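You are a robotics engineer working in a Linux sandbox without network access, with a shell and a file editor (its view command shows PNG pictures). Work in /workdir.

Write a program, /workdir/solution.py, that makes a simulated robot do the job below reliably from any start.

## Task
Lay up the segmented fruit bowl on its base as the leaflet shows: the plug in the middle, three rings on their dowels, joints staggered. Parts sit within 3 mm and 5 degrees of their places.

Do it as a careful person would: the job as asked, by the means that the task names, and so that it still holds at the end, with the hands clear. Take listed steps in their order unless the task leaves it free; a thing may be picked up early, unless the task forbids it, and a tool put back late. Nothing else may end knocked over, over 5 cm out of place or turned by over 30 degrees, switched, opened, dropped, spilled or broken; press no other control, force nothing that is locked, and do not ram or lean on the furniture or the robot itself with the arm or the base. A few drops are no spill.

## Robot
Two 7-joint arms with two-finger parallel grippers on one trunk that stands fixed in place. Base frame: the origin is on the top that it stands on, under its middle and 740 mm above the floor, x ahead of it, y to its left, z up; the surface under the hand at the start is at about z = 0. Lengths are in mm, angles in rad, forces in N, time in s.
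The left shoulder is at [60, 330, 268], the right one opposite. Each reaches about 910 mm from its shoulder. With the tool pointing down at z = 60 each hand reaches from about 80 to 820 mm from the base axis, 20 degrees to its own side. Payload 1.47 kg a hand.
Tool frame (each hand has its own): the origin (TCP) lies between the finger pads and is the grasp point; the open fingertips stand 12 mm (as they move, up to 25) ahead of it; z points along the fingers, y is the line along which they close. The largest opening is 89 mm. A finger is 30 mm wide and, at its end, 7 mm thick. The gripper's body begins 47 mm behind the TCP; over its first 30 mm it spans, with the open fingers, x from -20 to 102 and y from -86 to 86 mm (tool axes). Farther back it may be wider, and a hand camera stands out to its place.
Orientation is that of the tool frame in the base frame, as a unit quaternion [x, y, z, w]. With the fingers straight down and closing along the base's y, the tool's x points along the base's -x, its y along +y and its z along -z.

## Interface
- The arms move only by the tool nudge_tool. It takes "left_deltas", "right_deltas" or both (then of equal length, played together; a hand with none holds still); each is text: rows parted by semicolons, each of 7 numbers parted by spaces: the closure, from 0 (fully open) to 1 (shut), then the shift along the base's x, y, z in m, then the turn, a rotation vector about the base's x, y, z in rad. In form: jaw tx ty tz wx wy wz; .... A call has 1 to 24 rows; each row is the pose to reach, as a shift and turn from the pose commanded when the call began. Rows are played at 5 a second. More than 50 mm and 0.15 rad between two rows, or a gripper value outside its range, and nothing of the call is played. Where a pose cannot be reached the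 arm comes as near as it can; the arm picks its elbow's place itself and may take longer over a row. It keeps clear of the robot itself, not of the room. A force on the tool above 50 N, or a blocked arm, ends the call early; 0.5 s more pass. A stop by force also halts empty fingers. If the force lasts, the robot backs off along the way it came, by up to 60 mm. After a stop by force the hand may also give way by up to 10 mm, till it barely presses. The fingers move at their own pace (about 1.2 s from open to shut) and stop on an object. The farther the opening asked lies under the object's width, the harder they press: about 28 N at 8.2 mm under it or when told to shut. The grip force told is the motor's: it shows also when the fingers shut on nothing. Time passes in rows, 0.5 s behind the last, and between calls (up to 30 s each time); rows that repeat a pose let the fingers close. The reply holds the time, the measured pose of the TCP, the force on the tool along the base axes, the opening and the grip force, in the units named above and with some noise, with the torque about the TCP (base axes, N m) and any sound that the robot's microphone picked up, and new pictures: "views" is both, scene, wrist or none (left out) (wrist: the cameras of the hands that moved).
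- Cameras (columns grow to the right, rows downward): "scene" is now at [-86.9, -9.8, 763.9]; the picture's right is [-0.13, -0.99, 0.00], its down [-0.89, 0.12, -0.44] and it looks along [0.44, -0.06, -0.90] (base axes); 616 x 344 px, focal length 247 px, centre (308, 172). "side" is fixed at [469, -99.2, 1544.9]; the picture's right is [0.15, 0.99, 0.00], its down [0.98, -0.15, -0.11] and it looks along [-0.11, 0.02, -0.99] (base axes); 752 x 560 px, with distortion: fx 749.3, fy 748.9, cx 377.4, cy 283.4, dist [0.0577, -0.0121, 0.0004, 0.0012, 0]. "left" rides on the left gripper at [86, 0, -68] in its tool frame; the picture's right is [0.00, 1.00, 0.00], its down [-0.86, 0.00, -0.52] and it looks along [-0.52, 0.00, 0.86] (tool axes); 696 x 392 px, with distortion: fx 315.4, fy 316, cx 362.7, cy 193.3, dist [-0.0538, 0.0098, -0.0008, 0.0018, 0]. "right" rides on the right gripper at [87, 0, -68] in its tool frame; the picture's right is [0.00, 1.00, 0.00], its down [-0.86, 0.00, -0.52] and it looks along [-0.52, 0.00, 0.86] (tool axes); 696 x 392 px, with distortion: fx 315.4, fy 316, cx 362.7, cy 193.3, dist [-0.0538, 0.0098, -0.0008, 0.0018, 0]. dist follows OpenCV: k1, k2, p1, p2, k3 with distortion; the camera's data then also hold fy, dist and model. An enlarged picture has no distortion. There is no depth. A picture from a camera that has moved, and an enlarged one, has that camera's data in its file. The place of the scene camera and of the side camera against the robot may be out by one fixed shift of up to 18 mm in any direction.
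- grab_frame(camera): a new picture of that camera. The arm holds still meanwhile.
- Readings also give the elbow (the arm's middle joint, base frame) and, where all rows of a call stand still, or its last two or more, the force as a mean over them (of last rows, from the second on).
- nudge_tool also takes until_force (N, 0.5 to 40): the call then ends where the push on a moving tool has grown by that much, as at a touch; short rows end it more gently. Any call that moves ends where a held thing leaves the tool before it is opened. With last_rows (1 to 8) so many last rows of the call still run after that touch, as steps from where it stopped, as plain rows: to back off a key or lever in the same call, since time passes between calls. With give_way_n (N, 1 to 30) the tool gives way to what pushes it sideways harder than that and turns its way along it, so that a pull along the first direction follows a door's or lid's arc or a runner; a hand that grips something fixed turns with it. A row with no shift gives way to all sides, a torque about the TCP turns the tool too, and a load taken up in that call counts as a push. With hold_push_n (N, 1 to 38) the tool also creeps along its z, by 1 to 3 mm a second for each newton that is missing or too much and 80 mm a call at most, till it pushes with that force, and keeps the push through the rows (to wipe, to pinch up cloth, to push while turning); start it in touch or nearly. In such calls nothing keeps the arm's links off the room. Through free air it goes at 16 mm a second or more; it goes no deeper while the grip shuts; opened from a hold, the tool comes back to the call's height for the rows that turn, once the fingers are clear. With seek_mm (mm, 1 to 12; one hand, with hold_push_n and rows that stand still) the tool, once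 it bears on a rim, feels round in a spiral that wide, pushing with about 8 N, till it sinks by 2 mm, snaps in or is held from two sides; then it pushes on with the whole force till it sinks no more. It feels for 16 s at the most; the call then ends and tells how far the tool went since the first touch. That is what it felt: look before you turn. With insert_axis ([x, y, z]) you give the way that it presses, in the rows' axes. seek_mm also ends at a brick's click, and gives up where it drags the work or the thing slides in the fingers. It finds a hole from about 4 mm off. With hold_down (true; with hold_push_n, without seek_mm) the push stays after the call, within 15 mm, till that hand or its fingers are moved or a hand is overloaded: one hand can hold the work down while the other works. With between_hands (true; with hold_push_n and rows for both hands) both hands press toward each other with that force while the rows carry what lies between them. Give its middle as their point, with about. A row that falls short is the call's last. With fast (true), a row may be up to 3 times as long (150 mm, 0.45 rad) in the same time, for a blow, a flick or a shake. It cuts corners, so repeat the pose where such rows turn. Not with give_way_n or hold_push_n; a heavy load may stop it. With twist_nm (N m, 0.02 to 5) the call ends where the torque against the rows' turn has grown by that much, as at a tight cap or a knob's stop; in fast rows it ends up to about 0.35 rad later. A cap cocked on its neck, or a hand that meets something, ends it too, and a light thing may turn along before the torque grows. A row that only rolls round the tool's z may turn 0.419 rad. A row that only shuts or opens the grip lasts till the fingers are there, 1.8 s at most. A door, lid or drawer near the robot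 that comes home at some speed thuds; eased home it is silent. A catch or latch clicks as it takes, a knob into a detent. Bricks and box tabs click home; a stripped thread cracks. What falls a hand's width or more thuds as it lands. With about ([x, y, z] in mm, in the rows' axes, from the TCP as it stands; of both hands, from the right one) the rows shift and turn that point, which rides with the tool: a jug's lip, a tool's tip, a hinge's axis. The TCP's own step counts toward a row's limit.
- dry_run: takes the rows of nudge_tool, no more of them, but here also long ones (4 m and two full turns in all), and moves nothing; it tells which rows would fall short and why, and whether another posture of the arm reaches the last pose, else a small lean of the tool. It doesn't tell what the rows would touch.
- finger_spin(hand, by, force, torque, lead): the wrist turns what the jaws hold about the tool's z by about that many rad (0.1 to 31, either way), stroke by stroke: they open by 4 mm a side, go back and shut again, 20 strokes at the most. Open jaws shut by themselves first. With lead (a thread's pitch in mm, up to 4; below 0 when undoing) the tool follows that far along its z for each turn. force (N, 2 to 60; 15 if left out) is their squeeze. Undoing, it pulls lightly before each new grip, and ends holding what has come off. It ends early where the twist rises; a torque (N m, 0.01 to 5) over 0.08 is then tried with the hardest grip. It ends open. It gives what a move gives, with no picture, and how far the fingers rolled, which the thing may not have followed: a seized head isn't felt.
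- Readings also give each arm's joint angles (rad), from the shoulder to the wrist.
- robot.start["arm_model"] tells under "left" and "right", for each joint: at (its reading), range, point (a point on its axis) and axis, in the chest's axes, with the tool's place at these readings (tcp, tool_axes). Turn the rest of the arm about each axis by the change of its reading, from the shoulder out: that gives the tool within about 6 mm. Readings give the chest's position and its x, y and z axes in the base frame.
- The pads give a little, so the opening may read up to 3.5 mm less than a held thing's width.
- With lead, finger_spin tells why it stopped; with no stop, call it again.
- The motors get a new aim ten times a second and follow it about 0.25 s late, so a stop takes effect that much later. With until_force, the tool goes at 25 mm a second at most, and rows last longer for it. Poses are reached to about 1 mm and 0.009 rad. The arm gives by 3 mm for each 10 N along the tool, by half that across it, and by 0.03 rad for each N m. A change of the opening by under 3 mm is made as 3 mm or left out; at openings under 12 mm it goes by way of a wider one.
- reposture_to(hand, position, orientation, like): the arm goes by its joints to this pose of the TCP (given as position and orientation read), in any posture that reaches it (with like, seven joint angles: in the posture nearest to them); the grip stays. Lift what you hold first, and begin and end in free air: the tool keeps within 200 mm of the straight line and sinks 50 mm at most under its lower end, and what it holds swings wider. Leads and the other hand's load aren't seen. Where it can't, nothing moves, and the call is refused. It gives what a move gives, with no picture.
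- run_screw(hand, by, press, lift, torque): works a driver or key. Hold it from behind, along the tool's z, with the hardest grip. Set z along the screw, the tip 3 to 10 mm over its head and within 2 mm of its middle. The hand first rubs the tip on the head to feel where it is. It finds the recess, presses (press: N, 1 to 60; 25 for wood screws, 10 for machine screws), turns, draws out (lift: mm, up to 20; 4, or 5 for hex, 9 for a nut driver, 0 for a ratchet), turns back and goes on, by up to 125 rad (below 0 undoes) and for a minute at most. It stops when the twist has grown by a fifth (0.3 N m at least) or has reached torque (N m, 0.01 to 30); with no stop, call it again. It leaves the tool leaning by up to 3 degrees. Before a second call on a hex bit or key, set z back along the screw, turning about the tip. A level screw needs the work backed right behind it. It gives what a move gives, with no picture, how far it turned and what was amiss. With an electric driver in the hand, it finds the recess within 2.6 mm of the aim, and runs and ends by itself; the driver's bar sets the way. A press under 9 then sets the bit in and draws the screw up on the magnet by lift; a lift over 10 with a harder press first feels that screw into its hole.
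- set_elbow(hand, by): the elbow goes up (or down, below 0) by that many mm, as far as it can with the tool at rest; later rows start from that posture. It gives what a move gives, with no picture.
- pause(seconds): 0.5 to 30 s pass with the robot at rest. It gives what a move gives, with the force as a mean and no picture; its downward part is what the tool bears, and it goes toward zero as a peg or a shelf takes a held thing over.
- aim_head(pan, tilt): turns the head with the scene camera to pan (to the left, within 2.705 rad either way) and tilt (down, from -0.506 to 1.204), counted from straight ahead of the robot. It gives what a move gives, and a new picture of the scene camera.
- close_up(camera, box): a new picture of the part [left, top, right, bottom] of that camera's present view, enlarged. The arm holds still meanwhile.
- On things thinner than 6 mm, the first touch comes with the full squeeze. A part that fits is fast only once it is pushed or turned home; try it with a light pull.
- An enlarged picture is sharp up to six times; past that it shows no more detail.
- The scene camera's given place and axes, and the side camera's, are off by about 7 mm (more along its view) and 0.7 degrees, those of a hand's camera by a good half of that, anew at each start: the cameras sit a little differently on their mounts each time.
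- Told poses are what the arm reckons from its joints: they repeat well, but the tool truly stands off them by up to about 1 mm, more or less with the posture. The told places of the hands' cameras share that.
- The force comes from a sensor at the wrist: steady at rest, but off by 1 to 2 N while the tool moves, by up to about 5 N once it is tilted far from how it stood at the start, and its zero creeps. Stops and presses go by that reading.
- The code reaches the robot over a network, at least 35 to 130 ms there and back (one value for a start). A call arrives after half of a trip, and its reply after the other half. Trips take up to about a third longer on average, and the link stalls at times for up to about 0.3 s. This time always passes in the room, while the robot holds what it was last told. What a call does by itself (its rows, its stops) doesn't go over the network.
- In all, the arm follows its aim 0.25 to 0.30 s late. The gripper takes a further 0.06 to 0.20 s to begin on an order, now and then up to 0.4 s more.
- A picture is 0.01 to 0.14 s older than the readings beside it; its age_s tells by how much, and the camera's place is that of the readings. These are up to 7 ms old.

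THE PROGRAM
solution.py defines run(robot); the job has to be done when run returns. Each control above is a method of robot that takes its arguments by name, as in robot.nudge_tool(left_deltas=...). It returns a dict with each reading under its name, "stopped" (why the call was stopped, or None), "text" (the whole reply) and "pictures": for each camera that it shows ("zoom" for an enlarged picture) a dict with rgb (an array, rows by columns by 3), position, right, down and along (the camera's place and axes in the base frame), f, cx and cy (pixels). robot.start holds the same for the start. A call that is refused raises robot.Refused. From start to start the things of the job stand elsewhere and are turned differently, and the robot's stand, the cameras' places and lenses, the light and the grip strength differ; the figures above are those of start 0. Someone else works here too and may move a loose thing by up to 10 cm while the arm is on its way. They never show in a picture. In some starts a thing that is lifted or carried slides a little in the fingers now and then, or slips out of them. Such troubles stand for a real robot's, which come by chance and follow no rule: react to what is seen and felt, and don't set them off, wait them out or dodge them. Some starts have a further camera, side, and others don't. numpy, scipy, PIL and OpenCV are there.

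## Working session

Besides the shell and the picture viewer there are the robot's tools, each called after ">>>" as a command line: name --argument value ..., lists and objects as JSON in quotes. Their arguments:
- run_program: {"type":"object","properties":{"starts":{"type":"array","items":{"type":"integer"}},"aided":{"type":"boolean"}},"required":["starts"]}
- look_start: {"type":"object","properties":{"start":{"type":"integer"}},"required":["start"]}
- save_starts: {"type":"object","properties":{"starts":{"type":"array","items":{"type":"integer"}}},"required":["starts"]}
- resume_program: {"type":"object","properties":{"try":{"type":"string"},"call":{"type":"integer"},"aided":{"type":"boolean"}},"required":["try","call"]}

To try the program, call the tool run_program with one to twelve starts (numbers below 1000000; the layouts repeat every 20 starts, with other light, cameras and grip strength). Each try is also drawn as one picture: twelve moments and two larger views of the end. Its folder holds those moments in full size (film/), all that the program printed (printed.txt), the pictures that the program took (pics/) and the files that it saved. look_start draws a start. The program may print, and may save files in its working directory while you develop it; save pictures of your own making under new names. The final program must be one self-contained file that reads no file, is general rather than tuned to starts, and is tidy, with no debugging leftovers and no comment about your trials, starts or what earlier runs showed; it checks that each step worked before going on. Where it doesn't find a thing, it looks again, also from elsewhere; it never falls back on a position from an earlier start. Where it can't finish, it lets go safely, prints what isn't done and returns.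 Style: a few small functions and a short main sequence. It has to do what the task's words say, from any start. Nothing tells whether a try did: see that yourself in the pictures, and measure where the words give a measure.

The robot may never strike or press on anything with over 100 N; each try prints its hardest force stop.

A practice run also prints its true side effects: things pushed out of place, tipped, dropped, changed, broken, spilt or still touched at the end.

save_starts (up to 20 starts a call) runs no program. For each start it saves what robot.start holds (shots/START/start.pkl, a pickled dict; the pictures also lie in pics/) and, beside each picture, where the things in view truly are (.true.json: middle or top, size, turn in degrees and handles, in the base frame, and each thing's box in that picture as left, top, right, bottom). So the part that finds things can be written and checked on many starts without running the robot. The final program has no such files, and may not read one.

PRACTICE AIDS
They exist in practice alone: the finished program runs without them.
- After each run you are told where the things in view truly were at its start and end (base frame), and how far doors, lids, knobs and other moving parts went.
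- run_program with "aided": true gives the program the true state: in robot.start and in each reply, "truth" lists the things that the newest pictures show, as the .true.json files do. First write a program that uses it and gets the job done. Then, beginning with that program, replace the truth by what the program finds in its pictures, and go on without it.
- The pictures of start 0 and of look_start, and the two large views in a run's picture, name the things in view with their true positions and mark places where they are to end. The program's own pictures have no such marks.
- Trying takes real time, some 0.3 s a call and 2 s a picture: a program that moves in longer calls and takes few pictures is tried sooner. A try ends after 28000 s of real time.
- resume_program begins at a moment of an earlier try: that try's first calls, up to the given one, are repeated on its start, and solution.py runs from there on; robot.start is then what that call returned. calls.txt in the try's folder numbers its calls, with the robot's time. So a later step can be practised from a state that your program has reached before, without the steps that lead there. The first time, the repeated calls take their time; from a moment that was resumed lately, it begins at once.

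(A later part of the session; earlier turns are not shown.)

```bash
cd /workdir/work && cat p4_task.py
```

```text
# ---------------------------------------------------------------- the workshop

class Shop:
    """What is known of the bench, and the arms' ways over it."""

    def __init__(self, robot):
        self.robot, self.arms = robot, [Arm(robot, "left"), Arm(robot, "right")]
        self.base = Thing("base", np.eye(4))
        self.room = Room(self.base, [arm.foot for arm in self.arms])
        self.leaflet, self.laid, self.loose, self.tried = None, [], [], []

    @property
    def bowl(self):
        return [self.base, *self.laid]

    def obstacles(self, but=None):
        return [self.room, self.leaflet, *self.bowl, *(part for part in self.loose if part is not but)]

    def seats(self, name):
        kind = KINDS[name]
        return [Thing(name, self.base.pose @ pose(z=kind.seat, yaw=kind.turn + 90 * index))
                for index in range(kind.count)]

    def free_seats(self, name):
        return [seat for seat in self.seats(name) if all(norm(seat.middle - part.middle) > 5 for part in self.laid)]

    def missing(self):
        names = [part.name for part in self.laid + self.loose + [arm.load for arm in self.arms if arm.load]]
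        return [name for name in ORDER if names.count(name) < KINDS[name].count]

    def failures(self, hand):
        """How often something was tried in vain with the hand at about this pose."""
        return sum(norm(offset(hand, other)) < 12 for other in self.tried)

    def go(self, arm, goal):
        body = laden(arm.load) if arm.load else hand_hull(round(arm.opening))
        course = arm.travel(arm.course(), goal, body, self.obstacles())
        if not arm.allows(course):
            raise Setback("the robot is in its own way")
        arm.run(course)

    def home(self, arm):
        place = np.array([330, self.base.pose[1, 3] + arm.sign * 410, 310])
        return pose(*place, bearing(place - arm.foot) + 180)

    def at_home(self, arm):
        return norm(offset(arm.pose, self.home(arm))) < 45

    def park(self, arm):
        if self.at_home(arm):
            return
        try:
            self.go(arm, self.home(arm))
        except Setback:
            self.go(arm, pose(*arm.pose[:2, 3], max(arm.pose[2, 3], 310), numbers(arm.pose)[3]))
            arm.unwind()
            self.go(arm, self.home(arm))
        arm.unwind()

    def make_way(self, arm):
        """Get the other arm out of this one's way."""
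        self.park(next(other for other in self.arms if other is not arm))

    def view(self, arm, target, turn, distance):
        """A picture of the target; turn is the hand's, from pointing away from the arm's foot."""
        self.make_way(arm)
        above = pose(*target, bearing(target - arm.foot) + turn)
        self.go(arm, above @ pose(86 - 0.42 * distance, 0, 0.91 * distance - 68))
        return arm.look()

    def note(self, view):
        """Bring the loose parts up to date with a view."""
        blockers = [*self.bowl, self.leaflet]
        self.loose = [part for part in self.loose if view.shares(part, blockers)[1] < 0.15]
        for part in find_parts(view, blockers):
            rivals = [old for old in self.loose if old.overlaps(part)]
            if all(part.trust > old.trust - 0.3 for old in rivals):
                self.loose = [old for old in self.loose if old not in rivals] + [part]


def locate_base(shop):
    """Find the base roughly, in the pictures at hand or else by looking round."""
    def pictures():
        yield from (shop.robot.start["pictures"][camera] for camera in ("scene", "left", "right"))
        for arm in shop.arms:
            arm.unwind()
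            arm.follow(arm.swing(arm.pose, pose(*arm.foot + (280, 0, 340), 180)))
        for pan in (0, 0.4, -0.4):
            yield shop.robot.aim_head(pan=pan, tilt=1.05)["pictures"]["scene"]

    base = next(filter(None, (find_base(View(picture)) for picture in pictures())), None)
    if base is None:
        raise Stuck("the base was not found")
    shop.base.pose = base.pose
    shop.leaflet = Leaflet(pose(*base.pose[:2, 3]) @ pose(160), 1.6 * LEAFLET_WIDTH)


def calibrate_camera(shop, arm):
    """Look at the bare base from several sides, to place both it and the hand's camera exactly."""
    sightings = []
    for turn, distance in ((60, 330), (140, 230), (220, 220), (300, 330), (260, 280), (180, 260), (100, 280)):
        with contextlib.suppress(Setback):
            view = shop.view(arm, shop.base.pose[:3, 3] + (0, 0, 50), 180 + arm.sign * (turn - 180), distance)
            base = find_base(view, FREE)
            if base and norm(base.middle - shop.base.middle) < 60:
                sightings.append((view, base))
        if len(sightings) >= 4:
            trim, where, error = calibrate(sightings)
            if error < 1.2:
                arm.trim, shop.base.pose = trim, where
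                return [View(view.picture, trim, *view.fingers) for view, _ in sightings]
    raise Stuck(f"the {arm.side} camera could not be set by the base")


def locate_leaflet(shop):
    for arm, turn in itertools.product(shop.arms[::-1], (55, 180, 305)):
        with contextlib.suppress(Setback):
            view = shop.view(arm, shop.base.pose[:3, 3] + (70, 0, 0), 180 + arm.sign * (turn - 180), 440)
            leaflet = find_leaflet(view, shop.base)
            if leaflet:
                shop.leaflet = leaflet
                return view
    raise Stuck("the leaflet was not found")


def search(shop, near=None):
    """Look over the mat, from other sides in each round, till no part is missing."""
    middle = shop.base.pose[:3, 3] * (0, 1, 0)
    targets = [middle + (x, side * y, 0) for side in (-1, 1) for x, y in ((450, 330), (150, 420), (130, 130))]
    if near is not None:
        targets = [near * (1, 1, 0)] + sorted(targets, key=lambda target: norm(target - near))
    for turns, distance in (((180, 110, 250), 420), ((80, 280, 150), 330), ((280, 80, 210), 330)):
        for target in targets:
            if not shop.missing():
                return
            for arm, turn in itertools.product(sorted(shop.arms, key=lambda arm: norm(target - arm.foot)), turns):
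                with contextlib.suppress(Setback):
                    shop.note(shop.view(arm, target, turn, distance))
                    break


def get_bearings(shop):
    """Find the base, set the hands' cameras by it, and find the leaflet and the parts."""
    locate_base(shop)
    shop.arms[1].unwind()
    views = [view for arm in shop.arms for view in calibrate_camera(shop, arm)]
    for view in views + [locate_leaflet(shop)]:
        shop.note(view)
    search(shop)


# ---------------------------------------------------------------- choosing

# where a held part waits, from its place: outward, to pass between its neighbours, and up
OUTWARD, OVER_RING, OVER_DOWELS = 3, 50, DOWEL_HEIGHT + 2.5


def over(place, height):
    return place.pose @ pose(OUTWARD if place.kind.inner else 0, 0, height)


def pick_course(shop, arm, grasp):
    """The imagined course that takes a part off the mat."""
    part, obstacles = grasp.part, shop.obstacles(but=grasp.part)
    hand, empty, full = part.pose @ grasp.grip.pose, hand_hull(grasp.opening), laden(grasp.grip)
    course = arm.travel(arm.course(), hand @ pose(z=HOVER), empty, obstacles + [part])
    course = arm.straight(course, hand, empty, obstacles, 2)
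    course = arm.straight(course, shifted(hand, grasp.pull), full, obstacles, 1)
    return arm.straight(course, shifted(course.pose, (0, 0, 45)), full, obstacles, 1)


def set_courses(shop, arm, course, grip, places, obstacles):
    """Those places that a held part can be brought to, each with the course to just over it."""
    def strain(place):
        hand = place.pose @ grip.pose
        turn = (numbers(hand)[3] - bearing(hand[:3, 3] - arm.foot)) % 360
        return abs(turn - 180) // 110 + shop.failures(hand)

    for place in sorted(places, key=strain)[:12]:
        with contextlib.suppress(Setback):
            there = arm.travel(course, over(place, OVER_RING) @ grip.pose, laden(grip), obstacles)
            yield place, there, arm.straight(there, over(place, OVER_DOWELS) @ grip.pose, laden(grip), obstacles, 1)


def seat_places(shop, name):
    seats = shop.free_seats(name)
    return [slid(seat, angle) for seat in seats for angle in range(0, 360, 40)] if name == "plug" else seats


def spare_places(shop, part):
    """Roomy places on the mat, from which the part will be easy to take later; best first."""
    base, others = shop.base.pose[:3, 3], shop.obstacles(but=part) + shop.seats("large")
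    middles = lattice(range(150, 600, 30), base[1] + np.arange(-480, 481, 30), (0,))
    reach = np.min([norm(middles - arm.foot, axis=1) for arm in shop.arms], 0)
    middles = middles[(reach > 260) & (reach < 560) & (norm(middles - base, axis=1) > 215)]
    shape, places = Thing(part.name, pose(-part.pivot[0])), []
    for yaw in range(0, 360, 45):
        gaps = clearance(middles[:, None] + moved(pose(yaw=yaw), shape.face() - (0, 0, 10)), others)
        places += [(norm(middle - part.middle) / 20 - min(gap, 65), pose(*middle, yaw) @ shape.pose)
                   for middle, gap in zip(middles, gaps) if gap > 30]
    return [Thing(part.name, where) for _, where in sorted(places, key=lambda place: place[0])[:40]]


def choose(shop, parts, places, square):
    """The best arm and grasp for bringing one of the parts to one of the places, or None."""
    options = [(grasp.cost + abs(norm(part.middle - arm.foot) - 400) / 150 + 0.5 * shop.at_home(arm)
                + 4 * shop.failures(part.pose @ grasp.grip.pose), arm, grasp)
               for part in parts for grasp in grasps(part, shop.obstacles(but=part), shop.base.middle, square)
               for arm in shop.arms if norm(part.middle - arm.foot) < 880]
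    for _, arm, grasp in sorted(options, key=lambda option: option[0]):
        with contextlib.suppress(Setback):
            course = pick_course(shop, arm, grasp)
            if any(set_courses(shop, arm, course, grasp.grip, places, shop.obstacles(but=grasp.part))):
                shop.make_way(arm)
                if arm.allows(course):
                    return arm, grasp._replace(grip=grasp.grip._replace(square=square))
    return None


def hemmed_in(shop, part):
    """Whether the growing bowl would keep the hands from taking this part when its turn comes."""
    if part.name == "plug" or norm(part.middle - shop.base.middle) > 220:
        return False
    rings = [seat for name in ORDER[:ORDER.index(part.name) + 1] for seat in shop.seats(name)]
    return not any(grasps(part, [shop.room, shop.leaflet, shop.base, *rings], shop.base.middle, True))


def choices(shop, name):
    """What to pick up next, best first: to clear the bowl's way, to lay, or to bring within easy reach."""
    parts = [part for part in shop.loose if part.name == name]
    for part in shop.loose:
        if hemmed_in(shop, part):
            yield choose(shop, [part], spare_places(shop, part), False)
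    yield choose(shop, parts, seat_places(shop, name), True)
    neighbours = [other for other in shop.loose
                  if other not in parts and any(norm(other.middle - part.middle) < 130 for part in parts)]
    for part in parts + neighbours:
        yield choose(shop, [part], spare_places(shop, part), False)


# ---------------------------------------------------------------- handling

def look_closely(shop, arm, part):
    """The part as it lies under the hand now."""
    part.trust = -np.inf
    shop.note(arm.look())
    shop.loose = [other for other in shop.loose if other is not part]
    for other in shop.loose:
        if other.name == part.name and norm(other.middle - part.middle) < 10:
            return other
    raise Setback(f"a {part.name} part is not where it was")


def take(shop, arm, grasp):
    """Go over the part, look at it again, and pick it up."""
    shop.tried.append(grasp.part.pose @ grasp.grip.pose)
    arm.grip(grasp.opening)
    shop.go(arm, grasp.part.pose @ grasp.grip.pose @ pose(z=HOVER))
    part = look_closely(shop, arm, grasp.part)
    hand = part.pose @ grasp.grip.pose
    pick_course(shop, arm, grasp._replace(part=part))
    arm.move(hand @ pose(z=HOVER - 25))
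    part.trust = -np.inf
    if arm.feel(hand):
        arm.grip(0)
        if -4.5 < arm.opening - grasp.grip.width < 2:
            shop.loose.remove(part)
            arm.load = grasp.grip._replace(pose=inv(part.pose) @ arm.pose)
            if grasp.pull.any():
                arm.feel(shifted(arm.pose, grasp.pull + (0, 0, 0.5)))
            arm.feel(shifted(arm.pose, (0, 0, 45)), 15)
            return
        arm.grip(grasp.opening)
    arm.move(arm.pose @ pose(z=HOVER))
    raise Setback(f"a {part.name} part was not gripped")


def carry(shop, arm, places):
    """Bring the held part to just over the best of the places. Gives that place, or None."""
    for place, there, down in set_courses(shop, arm, arm.course(), arm.load, places, shop.obstacles()):
        if arm.allows(down):
            shop.tried.append(place.pose @ arm.load.pose)
            arm.run(there)
            return place
    return None


def release(arm):
    arm.load = None
    arm.grip(arm.opening + 13)
    arm.move(arm.pose @ pose(z=55))


def put_down(shop, arm):
    """Put the held part on a roomy place of the mat."""
    place = carry(shop, arm, spare_places(shop, Thing(arm.load.name, arm.pose @ inv(arm.load.pose))))
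    if place is None:
        raise Stuck("there is no place to put a part down")
    arm.feel(place.pose @ pose(z=-3) @ arm.load.pose, 5, 4)
    place.pose = pose(*(arm.pose @ inv(arm.load.pose))[:2, 3], 0, numbers(place.pose)[3])
    shop.loose.append(place if place.kind.inner else slid(place, -numbers(place.pose)[3]))
    release(arm)


def sight(shop, arm, seat):
    """The seat as one picture of both the held part and the bowl shows it; renews the grip's pose."""
    view, part = arm.look(), Thing(seat.name, arm.pose @ inv(arm.load.pose))
    held = fit_held(view, part, arm.pose @ pose(z=-16), shop.bowl)
    bowl = fit(view, shop.bowl, STEADY, [Thing(seat.name, held.pose)], (3, 2, 1.5, 1, 1))
    if min(held.support, bowl.support) < 0.4:
        raise Setback(f"a {seat.name} part and its seat do not show well enough")
    arm.load = arm.load._replace(pose=inv(held.pose) @ arm.pose)
    return Thing(seat.name, bowl.pose @ inv(shop.base.pose) @ seat.pose)


def insert(shop, arm, seat):
    """Lower the held part onto its seat. Gives how high it stands there, or None if it is not in."""
    target = sight(shop, arm, seat)
    arm.feel(over(target, OVER_DOWELS) @ arm.load.pose, 6)
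    target = sight(shop, arm, seat)
    arm.feel(target.pose @ pose(z=OVER_DOWELS) @ arm.load.pose, 6)
    arm.feel(target.pose @ pose(z=-2) @ arm.load.pose, 12, 1.5)
    target = sight(shop, arm, seat)
    middle = pose(*seat.pivot)
    x, y, z, yaw, pitch, roll = numbers(inv(target.pose @ middle) @ arm.pose @ inv(arm.load.pose) @ middle)
    entered = z < (DOWEL_HEIGHT - 2.5 if seat.kind.inner else KINDS["base"].height - seat.kind.seat - 1.5)
    return z if entered and np.hypot(x, y) < 1.8 and np.hypot(pitch, roll) < 3.5 else None


def press_home(arm, seat):
    """Press a part that sits tight down with the shut fingers. Gives how high it still stands."""
    home = pose(*seat.middle + (0, 0, seat.kind.height / 2 + tip_reach(0)), numbers(arm.pose)[3])
    arm.move(home @ pose(z=20))
    arm.grip(0)
    arm.feel(home @ pose(z=-2), 5, 3)
    for force in (28, 38):
        if arm.pose[2, 3] - home[2, 3] > 0.8:
            arm.press(force)
    height = arm.pose[2, 3] - home[2, 3]
    arm.move(home @ pose(z=50))
    return height


def lay(shop, arm):
    """Put the held part on a free seat. Tells whether there was a way to one."""
    seat = carry(shop, arm, seat_places(shop, arm.load.name))
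    if seat is None:
        return False
    for _ in range(4):
        height = insert(shop, arm, seat)
        if height is not None:
            release(arm)
            shop.laid.append(seat)
            if height > 1 and press_home(arm, seat) > 2:
                raise Stuck(f"a {seat.name} part does not go all the way down")
            return True
        arm.feel(shifted(arm.pose, (0, 0, seat.pose[2, 3] + 36 - (arm.pose @ inv(arm.load.pose))[2, 3])), 25)
    return False


def advance(shop, name):
    """One step toward the next part of this kind lying on its seat."""
    for arm in shop.arms:
        if arm.load:
            if not (arm.load.square and lay(shop, arm)):
                put_down(shop, arm)
            return
    choice = next(filter(None, choices(shop, name)), None)
    if choice is None and not all(map(shop.at_home, shop.arms)):
        for arm in shop.arms:
            shop.park(arm)
    elif choice is None:
        raise Stuck(f"no {name} part was found within reach")
    else:
        take(shop, *choice)


def lay_all(shop, name):
    for _ in range(50):
        if not shop.free_seats(name):
            return
        try:
            advance(shop, name)
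        except Setback as setback:
            print(setback)
            if not any(arm.load for arm in shop.arms):
                search(shop, min(shop.arms, key=shop.at_home).pose[:3, 3])
    raise Stuck(f"the {name} parts could not be laid")


def run(robot):
    shop = Shop(robot)
    try:
        get_bearings(shop)
        for name in ORDER:
            lay_all(shop, name)
    except Stuck as trouble:
        print("Not done:", trouble)
    for arm in shop.arms:
        with contextlib.suppress(Setback):
            shop.park(arm)
```

```bash
cd /workdir/work && cat p2_vision.py
```

```text
# ---------------------------------------------------------------- seeing

CELL = 3.0
PLAN_X, PLAN_Y = np.arange(-120, 900, CELL), np.arange(-1000, 1000, CELL)
# log(red / green) and log(green / blue) of each material, less those of the mat
TINTS = np.array([(0, 0), (0.39, 0.27), (0.40, 0.04), (0.66, 0.36), (0.15, -0.14)])
# how far a fit may move a thing along and about its own x, y and z
LYING = (10, 10, 0.01, 0.01, 0.01, 10)
STANDING = (10, 10, 0.01, 0.01, 0.01, 0.01)
FREE = (10, 10, 10, 5, 5, 10)
HELD = (0.5, 0.2, 0.3, 0.1, 0.3, 0.3)
SLIPPED = (6, 1, 6, 0.3, 6, 3)
STEADY = (2, 2, 0.5, 0.15, 0.15, 1)
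Fit = namedtuple("Fit", "pose support count")


class View:
    """A picture with its camera; trim corrects where the camera was told to be."""

    def __init__(self, picture, trim=np.eye(4), fingers=None):
        self.picture, self.fingers = picture, [fingers] if fingers else []
        self.rgb = cv2.GaussianBlur(picture["rgb"].astype(np.float32), (0, 0), 0.7)
        self.told = pose(*picture["position"])
        axes = np.array([picture["right"], picture["down"], picture["along"]]).T
        self.told[:3, :3] = Rotation.from_matrix(axes).as_matrix()
        self.pose = self.told @ trim
        self.eye = self.pose[:3, 3]

    def project(self, points):
        """Pixel coordinates; far outside the picture for what the lens cannot see."""
        picture = self.picture
        k1, k2, p1, p2, _ = picture.get("dist", np.zeros(5))
        x, y, z = np.moveaxis((points - self.eye) @ self.pose[:3, :3], -1, 0)
        x, y = x / np.maximum(z, 1e-3), y / np.maximum(z, 1e-3)
        square = np.minimum(x * x + y * y, 3)
        gain = 1 + k1 * square + k2 * square ** 2
        column = (x * gain + 2 * p1 * x * y + p2 * (square + 2 * x * x)) * picture["f"]
        row = (y * gain + p1 * (square + 2 * y * y) + 2 * p2 * x * y) * picture.get("fy", picture["f"])
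        pixels = np.stack([column + picture["cx"] - 0.5, row + picture["cy"] - 0.5], -1)
        return np.where(square[..., None] < 3, pixels, -1000.0)

    def sample(self, pixels):
        return cv2.remap(self.rgb, pixels.astype(np.float32), None, cv2.INTER_LINEAR,
                         borderMode=cv2.BORDER_REPLICATE)

    def shows(self, points, blockers):
        """Which points lie in the picture with nothing in front of them."""
        pixels = self.project(points)
        seen = ((pixels > 3) & (pixels < np.array(self.rgb.shape[1::-1]) - 4)).all(-1)
        rays = self.eye - points[seen]
        steps = np.r_[2:12:2, 12:40:3.5, 40:130:6]
        samples = points[seen, None] + steps[:, None] * (rays / norm(rays, axis=1, keepdims=True))[:, None]
        gaps = np.min([blocker.distance(samples) for blocker in blockers + self.fingers], 0)
        seen[seen] = (gaps > np.minimum(0.15 * steps - 0.4, 1.5)).all(1)
        return seen

    def materials(self):
        """Each pixel's material, told by its tint against the mat, the least red thing in view."""
        logs = np.log(cv2.GaussianBlur(self.rgb, (0, 0), 0.8) + 2)
        tint, light = logs[..., :2] - logs[..., 1:], logs[..., 1]
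        usable = (light > 3.2) & (light < 5.3)
        mat = usable & (tint[..., 0] <= np.percentile(tint[usable, 0], 6) + 0.06)
        misses = norm((tint - np.median(tint[mat], 0))[:, :, None] - TINTS, axis=-1)
        light = light - np.median(light[mat])
        labels = misses.argmin(-1).astype(np.uint8)
        labels[(misses.min(-1) > 0.2) | (light < -1.7) | ((labels == PAPER) & (light < 0.1))] = UNKNOWN
        return labels

    def material(self, points):
        pixels = self.project(points).astype(np.float32).reshape(-1, points.shape[-2], 2)
        return cv2.remap(self.materials, pixels, None, cv2.INTER_NEAREST, borderValue=UNKNOWN).reshape(points.shape[:-1])

    def shares(self, part, blockers):
        """The shares of a part's top that show as its wood, and as mat."""
        face = part.face()
        labels = np.where(self.shows(face, blockers), self.material(face), UNKNOWN)
        return np.mean(labels == part.kind.wood), np.mean(labels == MAT)

    def plan(self, height, blockers=()):
        """The materials on a level plane, as a grid over PLAN_X and PLAN_Y."""
        points = np.stack(np.broadcast_arrays(PLAN_X[:, None], PLAN_Y, height), -1)
        labels = self.material(points)
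        labels[norm(points[..., :2] - self.eye[:2], axis=-1) > 1.9 * (self.eye[2] - height)] = UNKNOWN
        for blocker in blockers:
            rays = blocker.hull() - self.eye
            shadow = self.eye + rays * ((height - self.eye[2]) / np.minimum(rays[:, 2:], -20))
            cells = ((shadow[:, 1::-1] - (PLAN_Y[0], PLAN_X[0])) / CELL).astype(np.int32)
            cv2.fillConvexPoly(labels, cv2.convexHull(cells), UNKNOWN)
        return labels

    def match(self, points, tangents, reach):
        """For each model edge point: the picture's edge across it within reach mm, if any."""
        start = self.project(points)
        along = self.project(points + 0.1 * tangents) - start
        along /= norm(along, axis=1, keepdims=True) + 1e-9
        across = along[:, ::-1] * (-1, 1)
        span = max(2.5, reach * self.picture["f"] / np.median(norm(points - self.eye, axis=1)))
        steps = np.arange(-round(2 * span) - 1, round(2 * span) + 2) / 2
        grid = start[:, None] + steps[:, None] * across[:, None]
        colours = np.mean([self.sample(grid + shift * along[:, None]) for shift in (-1.2, 0, 1.2)], 0)
        slope = 2 * norm(np.gradient(colours, axis=1), axis=2) / np.sqrt(colours.mean(2) + 10)
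        before, here, after = slope[:, :-2], slope[:, 1:-1], slope[:, 2:]
        peaks = np.where((here >= before) & (here >= after) & (here > 0.3), here, 0)
        best = np.arange(len(start)), (np.sqrt(peaks) * np.exp(-(steps[1:-1] / span) ** 2)).argmax(1)
        bend = np.minimum(before[best] - 2 * here[best] + after[best], -1e-6)
        shift = steps[1:-1][best[1]] + 0.5 * np.clip((before[best] - after[best]) / (2 * bend), -1, 1)
        return start + shift[:, None] * across, across, peaks[best] > 0, span


def fit(view, things, freedom, blockers=(), reaches=(8, 6, 4, 2.5, 1.5, 1), frame=None):
    """Move things, as one body, till their edges lie on the picture's. Gives the first one's pose."""
    frame = things[0].pose @ pose(*things[0].pivot) if frame is None else frame
    points, tangents = map(np.vstack, zip(*(thing.edges(view.eye) for thing in things)))
    seen = view.shows(points, [*things, *blockers])
    if seen.sum() < 25:
        return Fit(things[0].pose, 0.0, 0)
    points, tangents = moved(inv(frame), points[seen]), tangents[seen]
    state, prior = np.zeros(6), np.diag(2.0 / np.square(freedom))

    def placed(vector):
        return moved(frame @ twist(vector), points)

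    for reach in reaches:
        targets, across, found, span = view.match(placed(state), tangents, reach)
        for _ in range(3):
            miss, *nudged = [((view.project(placed(state + step)) - targets) * across).sum(1)
                             for step in np.vstack([np.zeros(6), 0.01 * np.eye(6)])]
            slopes = (np.array(nudged) - miss) / 0.01
            weighted = slopes * found / (1 + (4 * miss / span) ** 2)
            state -= np.linalg.solve(weighted @ slopes.T + prior, weighted @ miss + prior @ state)
    support = np.mean(found & (abs(miss) < 0.9))
    return Fit(frame @ twist(state) @ inv(frame) @ things[0].pose, support, len(points))


def plan_offsets(points, yaws):
    """Offsets into a flattened plan of these points, turned by each of the yaws."""
    cells = np.round([moved(pose(yaw=yaw), points)[:, :2] / CELL for yaw in yaws]).astype(int)
    return cells[..., 0] * len(PLAN_Y) + cells[..., 1]


def plan_means(values, cells, offsets):
    return np.array([values.take(cells[:, None] + row, mode="clip").mean(1) for row in offsets]).T


def plan_point(cell):
    return PLAN_X[cell // len(PLAN_Y)], PLAN_Y[cell % len(PLAN_Y)]


@functools.cache
def stencil(name):
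    """Yaws, and for each the plan offsets of a thing's body and of a band round it."""
    thing = Thing(name, np.eye(4))
    steps = np.arange(-126, 127, {"plug": 3, "base": 12}.get(name, 7))
    points = lattice(steps, steps, (0,))
    gap = thing.distance(points + [thing.pivot[0], 0, thing.kind.height - 9.9])
    yaws = np.arange(0, 360, 6) if thing.kind.inner else np.zeros(1)
    return yaws, plan_offsets(points[gap < -1], yaws), plan_offsets(points[(gap > 9) & (gap < 18)], yaws)


def spot(labels, name):
    """Rough poses, with a score, at which such a thing lying on the mat would explain a plan."""
    wood, mat = labels == KINDS[name].wood, labels == MAT
    near = ndimage.maximum_filter(ndimage.minimum_filter(wood, 3), 11)
    near &= ndimage.maximum_filter(mat, 61 if name == "base" else 25)
    if KINDS[name].inner:
        near[::2] = near[:, ::2] = False
    cells = np.flatnonzero(near)
    yaws, body, band = stencil(name)
    evidence = wood.astype(np.float32) - mat
    inside, around = plan_means(evidence, cells, body), -plan_means(evidence, cells, band)
    scores = np.where((inside > 0.4) & (around > 0.25), 0.6 * inside + 0.4 * around, 0)
    while scores.size and scores.max() > 0.45:
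        cell, turn = np.unravel_index(scores.argmax(), scores.shape)
        where = pose(*plan_point(cells[cell]), 0, yaws[turn]) @ pose(-Thing(name, None).pivot[0])
        yield scores.max(), Thing(name, where)
        scores[norm(np.transpose(plan_point(cells)) - plan_point(cells[cell]), axis=1) < 45] = 0


def find_base(view, freedom=LYING):
    """The bare base in this view, or None."""
    for _, base in spot(view.plan(KINDS["base"].height - 7), "base"):
        dowels = np.array(base.dowels) + [0, 0, DOWEL_HEIGHT / 2]
        for freedom_now in (STANDING, freedom):
            turns = [base.pose @ pose(yaw=yaw) for yaw in range(-45, 45, 2)]
            shade = view.sample(view.project(np.array([moved(turn, dowels) for turn in turns]))).sum((1, 2))
            base.pose = turns[shade.argmin()]
            base.pose, support, count = fit(view, [base], freedom_now)
        if support > 0.55 and count > 120:
            return base
    return None


def slid(part, angle):
    """A copy of the part, slid along its own arc."""
    return Thing(part.name, part.pose @ pose(yaw=angle))


def find_parts(view, blockers):
    """The plug and the segments that lie on the mat in this view, each with how far to trust it."""
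    labels, guesses, parts = view.plan(10, blockers), [], []
    for name in ORDER:
        for _, rough in spot(labels, name):
            if view.shares(rough, blockers)[1] > 0.25:
                continue
            for part in [slid(rough, angle) for angle in ((0, -5, 5) if rough.kind.inner else (0,))]:
                for reaches in ((8, 6, 4), (3, 2, 1.5, 1)):
                    part.pose, support, _ = fit(view, [part], LYING if part.kind.inner else STANDING, blockers, reaches)
                wood, mat = view.shares(part, blockers)
                part.trust = support + wood - 3 * mat - norm(part.middle - view.eye) / 500
                if support > 0.6 and wood > 0.45 and mat < 0.06:
                    guesses.append(part)
                if support > 0.85:
                    break
    for part in sorted(guesses, key=lambda part: -part.trust):
        if not any(part.overlaps(other) for other in parts):
            parts.append(part)
    return parts


def find_leaflet(view, base):
    """The leaflet behind the base, by the paper inside its rim and the mat outside; or None."""
    def rim(inset):
        slope = np.array([LEAFLET_RUN, 0, LEAFLET_HEIGHT]) / np.hypot(LEAFLET_RUN, LEAFLET_HEIGHT)
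        front = lattice((0,), np.linspace(-195, 195, 20), (0,)) + np.maximum(inset * slope, (inset, 0, 0) if inset < 0 else 0)
        if inset < 0:
            front = lattice((inset,), np.linspace(-195, 195, 20), (0,))
        return np.vstack([front, [rise * slope + (0, side * (LEAFLET_WIDTH / 2 - inset), 0)
                                  for rise in range(10, 110, 10) for side in (-1, 1)]])

    places = base.pose[:3, 3] + lattice(range(120, 250, 5), range(-240, 240, 5), (0,))
    best, found = 0.9, None
    for yaw in np.arange(-12, 12.1, 1.5):
        inside, outside = (view.material(places[:, None] + moved(pose(yaw=yaw), rim(inset))) for inset in (5, -5))
        scores = ((inside == PAPER) * 1.0 - (inside == MAT) + (outside == MAT) - (outside == PAPER)).mean(1)
        if scores.max() > best:
            best, found = scores.max(), Leaflet(pose(*places[scores.argmax()], yaw), LEAFLET_WIDTH + 8)
    return found


def calibrate(sightings):
    """From views of the base, each with its pose as seen there: the camera's trim, and the base."""
    marks = np.vstack([polar(KINDS["base"].outer, np.arange(0, 360, 30), KINDS["base"].height),
                       np.array(sightings[0][1].dowels) + (0, 0, DOWEL_HEIGHT)])
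    first = numbers(sightings[0][1].pose)[[0, 1, 3]]
    seen = []
    for view, base in sightings:
        quarters = round((first[2] - numbers(base.pose)[3]) / 90)
        seen.append((view, view.project(moved(base.pose @ pose(yaw=90 * quarters), marks))))

    def misses(state):
        where = pose(*state[6:8], 0, state[8])
        return np.concatenate([
            (view.project(moved(view.pose @ inv(view.told @ twist(state)) @ where, marks)) - pixels).ravel()
            for view, pixels in seen] + [state[:6] * (0.1, 0.1, 0.1, 1, 1, 1)])

    solved = least_squares(misses, np.r_[np.zeros(6), first], loss="cauchy")
    return twist(solved.x), pose(*solved.x[6:8], 0, solved.x[8]), np.percentile(abs(solved.fun), 90)


def fit_held(view, part, pads, blockers):
    """Fit a part that is held between the pads, where it may have slid or tipped."""
    best = fit(view, [part], HELD, blockers, (1.2, 1, 0.8), pads)
    for down, along, tip in itertools.product((0, 5), (0, -5, 5), (0, -8, 8)):
        if best.support > 0.72:
            break
        guess = Thing(part.name, pads @ pose(along, 0, -down, 0, tip) @ inv(pads) @ part.pose)
        guess.pose = fit(view, [guess], SLIPPED, blockers, (5, 4, 2.5), pads).pose
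        other = fit(view, [guess], SLIPPED, blockers, (1.5, 1, 0.8), pads)
        if other.support > best.support + 0.05:
            best = other
    return best
```

```bash
cd /workdir/work && cat p5_debug.py mock.py t_why.py common.py ov.py t_moves.py; ls; ls ../runs
```

```text
# ---- development hooks (not part of the final program)
import time as _time, pickle as _pickle
np.set_printoptions(precision=1, suppress=True, linewidth=200)
_S = dict(n=0, t=0, views=[], t0=_time.time())
def _log(*a): print('[%4.0f|%4.0f]' % (_S['t'], _time.time() - _S['t0']), *a)
_read = Arm.read
def read(self, reply):
    _S['t'] = reply['time_s']; _S['f'] = np.array(reply[self.side + '_ft_force'])
    _S['text'] = reply['text']
    try: ok = _read(self, reply)
    except Setback: _log('   LOST', reply['stopped'], numbers(self.pose), self.opening); raise
    if reply['stopped'] and (VERBOSE or 'as much as was asked' not in reply['stopped']): _log('   stop', self.side, str(reply['stopped']).replace('the force on the tool changed by as much as was asked','touch').split(';')[0][:110], numbers(self.pose), _S['f'])
    elif 'fell short' in reply['text'] or 'fall short' in reply['text']: _log('   short', reply['text'][:200])
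    if 'heard' in reply['text'] or 'sound' in reply['text'].lower():
        _log('   sound', [l for l in reply['text'].split('\n') if 'heard' in l or 'sound' in l.lower()][:1])
    return ok
Arm.read = read
_look = Arm.look
def look(self):
    v = _look(self); _S['n'] += 1; v.n = _S['n']
    _S['views'].append(dict(n=v.n, picture=v.picture, trim=self.trim, hand=self.pose, opening=self.opening, side=self.side,
                            base=_S['shop'].base.pose, laid=[(p.name, p.pose) for p in _S['shop'].laid],
                            held=self.load and (self.load.name, inv(self.load.pose)), leaflet=_S['shop'].leaflet.pose))
    return v
Arm.look = look
_allows = Arm.allows
def allows(self, course):
    ok = _allows(self, course)
    if not ok: _log('   dry run refuses', self.side, numbers(course.pose))
    return ok
Arm.allows = allows
_arun = Arm.run
def arun(self, course):
    _arun(self, course)
    if course.joints is not None and abs(course.joints - self.joints).max() > 0.35:
        _log('   joints differ', self.side, (course.joints * 10).round(), (self.joints * 10).round())
Arm.run = arun
_init = Shop.__init__
def init(self, robot): _S['shop'] = self; _init(self, robot)
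Shop.__init__ = init
_note = Shop.note
def note(self, view):
    _note(self, view)
    if VERBOSE: _log(' note', getattr(view, 'n', ''), len(self.loose), 'missing', self.missing())
Shop.note = note
_calibrate = calibrate
def calibrate(s):
    r = _calibrate(s); _log('calib', len(s), offset(np.eye(4), r[0]).round(2).tolist(), numbers(r[1])[[0, 1, 3]], 'err %.2f' % r[2]); return r
_bearings = get_bearings
def get_bearings(shop):
    _bearings(shop); _log('bearings: views', _S['n'], 'leaflet', numbers(shop.leaflet.pose)[[0, 1, 3]], 'missing', shop.missing(),
                          ' '.join(f'{p.name[0]}{p.middle[:2].round().astype(int).tolist()}' for p in shop.loose) if VERBOSE else len(shop.loose))
_choose = choose
def choose(shop, parts, places, square):
    t = _time.time(); r = _choose(shop, parts, places, square)
    if r:
        a, g = r
        _log('LAY' if square else 'FETCH', g.part.name, g.part.middle[:2].round(), a.side, 'phi %.0f lean %.0f w %.0f open %d pull %.0f cost %.1f' % (
            bearing(g.grip.pose[:3, 3]), numbers(g.grip.pose)[4], g.grip.width, g.opening, norm(g.pull), g.cost), '%.1fs' % (_time.time() - t))
    else: _log('no choice', [(p.name, p.middle[:2].round()) for p in parts], square, '%.1fs' % (_time.time() - t))
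    return r
_fit = fit
def fit(view, things, freedom, *a, **k):
    r = _fit(view, things, freedom, *a, **k)
    if VERBOSE and freedom is STEADY:
        f = things[0].pose @ pose(*things[0].pivot)
        _log('   fit', getattr(view, 'n', ''), things[0].name, numbers(inv(f) @ r.pose @ pose(*things[0].pivot)), '%.2f' % r.support, r.count)
    return r
_fit_held = fit_held
def fit_held(view, part, pads, blockers):
    r = _fit_held(view, part, pads, blockers); d = numbers(inv(pads) @ r.pose @ inv(part.pose) @ pads)
    if VERBOSE or abs(d).max() > 1.5 or r.support < 0.65: _log('   held', view.n, part.name, d, '%.2f' % r.support, r.count)
    return r
_follow = Arm.follow
def follow(self, poses, **k):
    j, p = self.joints, self.pose
    r = _follow(self, poses, **k)
    _S.setdefault('moves', []).append((self.side, j, p, poses, self.joints, self.pose, r))
    if not r and not k: _log('   joints', (j * 10).round(), (self.joints * 10).round(), 'elbow', self.chain(self.joints)[1][3])
    return r
Arm.follow = follow
_insert = insert
def insert(shop, arm, seat):
    r = _insert(shop, arm, seat)
    m = pose(*seat.pivot)
    if VERBOSE or r is None or r > 1: _log('  insert', r and round(r, 1), seat.middle.round(), numbers(inv(seat.pose @ m) @ arm.pose @ inv(arm.load.pose) @ m), _S['f'], 'w', arm.opening)
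    return r
_press_home = press_home
def press_home(arm, seat):
    r = _press_home(arm, seat); _log('  pressed %.1f' % r); return r
_run = run
def run(robot):
    try: _run(robot)
    finally:
        _log('end: laid', len(_S['shop'].laid), 'pictures', _S['n'], [l for l in _S['text'].split('\n') if 'hardest' in l])
        if SAVE: _pickle.dump(_S['views'], open('views.pkl', 'wb')); _pickle.dump((robot.start, _S['moves']), open('moves.pkl', 'wb'))
VERBOSE, SAVE = True, True
# kinematic mock: planner and task logic with perfect sight
exec(''.join(open(f'/workdir/work/{f}.py').read() for f in('p1_shapes','p2_vision','p3_motion','p4_task','common')))
np.set_printoptions(precision=0,suppress=True,linewidth=200)
class Refused(Exception):pass
class Mock:
    Refused=Refused
    def __init__(s,start):
        s.start=start;s.a={n:Arm(s,n) for n in('left','right')};s.t=0;s.w={n:88.9 for n in s.a};s.width=0;s.worst=1e9
    def reply(s):
        o={'stopped':None,'text':''}
        for n,a in s.a.items():
            P=a.chain(a.joints)[0]@FLIP;o.update({n+'_position':P[:3,3],n+'_orientation':Rotation.from_matrix(P[:3,:3]).as_quat(),n+'_joint angles':a.joints,n+'_grip_width':s.w[n]})
        return o
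    def ik(s,a,j,g):
        for _ in range(30):
            h,p,ax=a.chain(j);m=offset(h,g)*(1,1,1,3.5,3.5,3.5)
            if norm(m)<.1:break
            J=np.hstack([np.cross(ax,h[:3,3]-p),200*ax]);j=j+J@np.linalg.solve(J.T@J+20*np.eye(6),m*min(1,40/norm(m)))
        return j
    def nudge_tool(s,views=None,**k):
        n='left' if 'left_deltas' in k else 'right';a=s.a[n];P=a.chain(a.joints)[0];last=np.zeros(6)
        for r in k[n+'_deltas'].split(';'):
            r=np.array(r.split(),float);d=np.r_[r[1:4]*1000,np.degrees(r[4:])]
            assert norm((d-last)[:3])<50 and norm((d-last)[3:])<8.59,(d,last);last=d
            g=shifted(twist(d)@shifted(P,-P[:3,3]),P[:3,3]);a.joints=s.ik(a,a.joints,g);s.t+=.2
        s.t+=.6;s.w[n]=max(88.9*(1-r[0]),s.width if r[0]==1 else 0);return s.reply()
    def dry_run(s,**k):return {'text':''}
    def reposture_to(s,hand,position,orientation,like):
        a=s.a[hand];a.joints=s.ik(a,np.array(like),a.chain(a.joints)[0]);s.t+=2;return s.reply()
Arm.look=lambda s:None
Shop.note=lambda s,v:None
def look_closely(shop,arm,part):return part
def sight(shop,arm,seat):return seat
def insert(shop,arm,seat):
    arm.move(seat.pose@arm.load.pose);return 0
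_take=take
def take(shop,arm,g):
    shop.robot.width=g.grip.width
    if not g.grip.square or g.cost>2:LOG.append('%s %s%s %s phi%.0f lean%.0f w%.0f o%d p%.0f c%.1f'%('lay' if g.grip.square else 'FETCH',g.part.name,g.part.middle[:2],arm.side[0],bearing(g.grip.pose[:3,3]),numbers(g.grip.pose)[4],g.grip.width,g.opening,norm(g.pull),g.cost))
    _take(shop,arm,g)
def get_bearings(shop):
    shop.base.pose=pose(*BASE);shop.leaflet=Leaflet(shop.base.pose@pose(160),672);shop.arms[1].unwind();bad=0
    for arm in shop.arms:
        for turn,dist in ((60,330),(140,230),(220,220),(300,330)):
            try:shop.view(arm,shop.base.pose[:3,3]+(0,0,50),180+arm.sign*(turn-180),dist)
            except Setback as e:LOG.append(f'calib {arm.side} {turn} {e}')
    try:shop.view(arm,shop.base.pose[:3,3]+(70,0,0),305,440)
    except Setback as e:LOG.append(f'leaf {e}')
    shop.leaflet=LEAF;shop.loose=list(PARTS)
if __name__=='__main__':
  for s in map(int,sys.argv[1:]):
    LOG=[];t0=time.time();PARTS,LEAF=truth(s);LEAF.width+=8;BASE=BASES[s]
    r=Mock(pickle.load(open(f'/workdir/shots/{s}/start.pkl','rb')));run(r)
    print(s,'cpu %.0f robot %.0f'%(time.time()-t0,r.t),'; '.join(LOG),flush=True)
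exec(open('/workdir/work/mock.py').read().split("if __name__=='__main__'")[0])
import collections,signal,traceback
WHY=collections.Counter()
_ext=Arm.extend
def extend(self,course,leg,body,obstacles,margin):
    try:return _ext(self,course,leg,body,obstacles,margin)
    except Setback as e:
        w=str(e)
        if 'hand would' in w:
            sw=np.array([moved(st,body) for st in [course.pose]+leg]);o=min(obstacles,key=lambda o:o.distance(sw[1:]).min());w='hand-'+getattr(o,'name',type(o).__name__)
        elif 'arm would' in w:
            L=np.array([self.links(j) for j in itertools.accumulate(leg,self.solve,initial=course.joints)]);o=min(obstacles,key=lambda o:o.distance(L).min());d=o.distance(L)
            w='link%d-'%(d.argmin()%12)+getattr(o,'name',type(o).__name__)
        WHY[f'{self.side[0]} m{margin} {w}']+=1;raise
Arm.extend=extend
_choose=choose
def choose(shop,parts,places,square):
    WHY.clear();t=time.time();r=_choose(shop,parts,places,square)
    if not r or time.time()-t>3:print('  ',bool(r),'%.0fs'%(time.time()-t),square,[(p.name,p.middle[:2]) for p in parts],len(places),dict(WHY.most_common(6)),[(a.joints*10).round() for a in shop.arms],flush=True)
    return r
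def bye(*a):print('timeout',dict(WHY.most_common(6)),LOG);traceback.print_stack(limit=12);sys.exit()
signal.signal(signal.SIGALRM,bye)
for s in map(int,sys.argv[1:]):
    signal.alarm(100)
    LOG=[];t0=time.time();PARTS,LEAF=truth(s);LEAF.width+=8;BASE=BASES[s]
    r=Mock(pickle.load(open(f'/workdir/shots/{s}/start.pkl','rb')));run(r)
    print(s,'cpu %.0f robot %.0f'%(time.time()-t0,r.t),'; '.join(LOG)[:400],dict(WHY.most_common(4)),flush=True)
import pickle,json,time,sys,glob
BASES={s:(350,107) for s in range(20)}
BASES.update({0:(350,-93),3:(350,-93),1:(350,-193),17:(350,-193),4:(300,56.5),9:(350,7),12:(300,-142.6)})
def truth(s):
    th={}
    for f in glob.glob(f'/workdir/shots/{s}/pics/*.true.json'):
        for t in json.load(open(f))['things']: th[(t['name'],tuple(t['centre']))]=t
    out=[];leaf=None
    for t in th.values():
        k=t['name'].split()[0];k={'yew':'plug'}.get(k,k)
        if k=='bowl':leaf=Leaflet(pose(*t['centre'][:2],0,t['yaw']+90)@pose(-92))
        if k not in KINDS:continue
        K=KINDS[k];out.append(Thing(k,pose(*t['centre'][:2],0,t['yaw'])@pose(-(K.outer+K.inner*.7071)/2 if K.inner else 0)))
    return out,leaf
COL={'plug':(0,120,255),'small':(80,200,255),'medium':(30,60,110),'large':(150,200,220),'base':(100,160,200)}
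def px(p,k=0.34): 
    p=np.atleast_2d(p);return np.c_[(800-p[:,1])*k,(800-p[:,0])*k].astype(np.int32)
def outline(t):
    K=t.kind
    a=np.linspace(-45,45,12) if K.inner else np.linspace(0,360,30)
    o=np.vstack([polar(K.outer,a),polar(K.inner,a[::-1])]) if K.inner else polar(K.outer,a)
    return moved(t.pose,o)
def draw(things,leaf,title='',k=0.34):
    im=np.full((int(900*k),int(1600*k),3),(70,100,60),np.uint8)
    for t in things: cv2.fillPoly(im,[px(outline(t),k)],COL[t.name])
    if leaf is not None: cv2.fillConvexPoly(im,cv2.convexHull(px(leaf.hull(),k)),(230,230,230))
    for c,r in (((0,0),48),((60,330),63),((60,-330),63)): cv2.circle(im,tuple(map(int,px(np.array(c),k)[0])),int(r*k),(255,255,255),-1)
    for c in ((60,330),(60,-330)):
        for r in (200,725):cv2.circle(im,tuple(map(int,px(np.array(c),k)[0])),int(r*k),(120,140,120),1)
    cv2.putText(im,title,(3,18),0,0.6,(255,255,255),1)
    return im
# overlay: python3 work/ov.py rundir n1 n2 ...   (crop x2 about the grip)
exec(open('work/p1_shapes.py').read()+open('work/p2_vision.py').read());exec(open('work/common.py').read())
def load(run):return {d['n']:d for d in pickle.load(open(glob.glob(f'runs/{run}*/views.pkl')[0],'rb'))}
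def mk(d):
    v=View(d['picture'],d['trim'],Fingers(d['hand'],d['opening']))
    bowl=[Thing('base',d['base'])]+[Thing(*x) for x in d['laid']]
    held=[Thing(d['held'][0],d['hand']@d['held'][1])] if d['held'] else []
    return v,bowl,held
def show(v,groups,box=(130,90,600,392),k=2):
    im=cv2.resize(v.picture['rgb'][box[1]:box[3],box[0]:box[2],::-1],None,fx=k,fy=k,interpolation=cv2.INTER_CUBIC)
    al=[t for g,_ in groups for t in g]
    for g,c in groups:
        for t in g:
            p,_=t.edges(v.eye);p=p[v.shows(p,al)]
            for q in ((v.project(p)-box[:2]+0.5)*k-0.5).round().astype(int):
                if 0<=q[0]<im.shape[1] and 0<=q[1]<im.shape[0]: im[q[1]:q[1]+2,q[0]:q[0]+2]=c
    return im
def grid(ims,cols=2):
    while len(ims)%cols:ims.append(0*ims[0])
    cv2.imwrite('work/a.png',np.vstack([np.hstack(ims[i:i+cols]) for i in range(0,len(ims),cols)]))
if __name__=='__main__':
    D=load(sys.argv[1]);ims=[]
    for n in sys.argv[2:]:
        v,bowl,held=mk(D[abs(int(n))]);ims.append(show(v,[(bowl,(255,80,0)),(held,(0,255,0))] if int(n)>0 else []))
    grid(ims)
exec(open('work/p1_shapes.py').read()+open('work/p2_vision.py').read()+open('work/p3_motion.py').read());exec(open('work/common.py').read())
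np.set_printoptions(precision=2,suppress=True,linewidth=200)
class R: pass
r=R();r.start,moves=pickle.load(open(glob.glob(f'runs/{sys.argv[1]}*/moves.pkl')[0],'rb'))
arms={s:Arm(r,s) for s in('left','right')}
for side,j0,p0,poses,j1,p1,ok in moves:
    if len(poses)<5:continue
    a=arms[side];j=j0
    for g in poses:
        try:j,_=a.solve(j,g)
        except Blocked:break
    print(side[0],len(poses),ok,numbers(p1)[:4].round(),'J',j1,'pred J3 %.2f from %.2f'%(j[2],j0[2]),'elbow',a.chain(j1)[1][3].round())
a.png
all.txt
b.png
bases.pkl
build.sh
c.png
col.py
common.py
e2
e3
e_plug.py
e_rep.py
g.png
lay.py
lib0.py
m.py
m_left_0.png
m_left_1.png
m_left_2.png
m_right_0.png
m_right_1.png
m_right_2.png
m_scene_0.png
m_scene_1.png
m_scene_2.png
m_side_0.png
m_side_1.png
m_side_2.png
meas.py
meas2.py
mock.py
mont.py
o1.txt
o2.txt
ov.py
p1_shapes.py
p2_vision.py
p3_motion.py
p4_task.py
p5_debug.py
rect.py
t_home.py
t_leaf0.py
t_moves.py
t_plan.py
t_sock.py
t_vis.py
t_wall.py
t_why.py
w.png
x.py
002_start17
003_start0
004_start0
005_start3
006_start1
007_start18
008_start18
009_start18
010_start18
011_start18
012_start0
```

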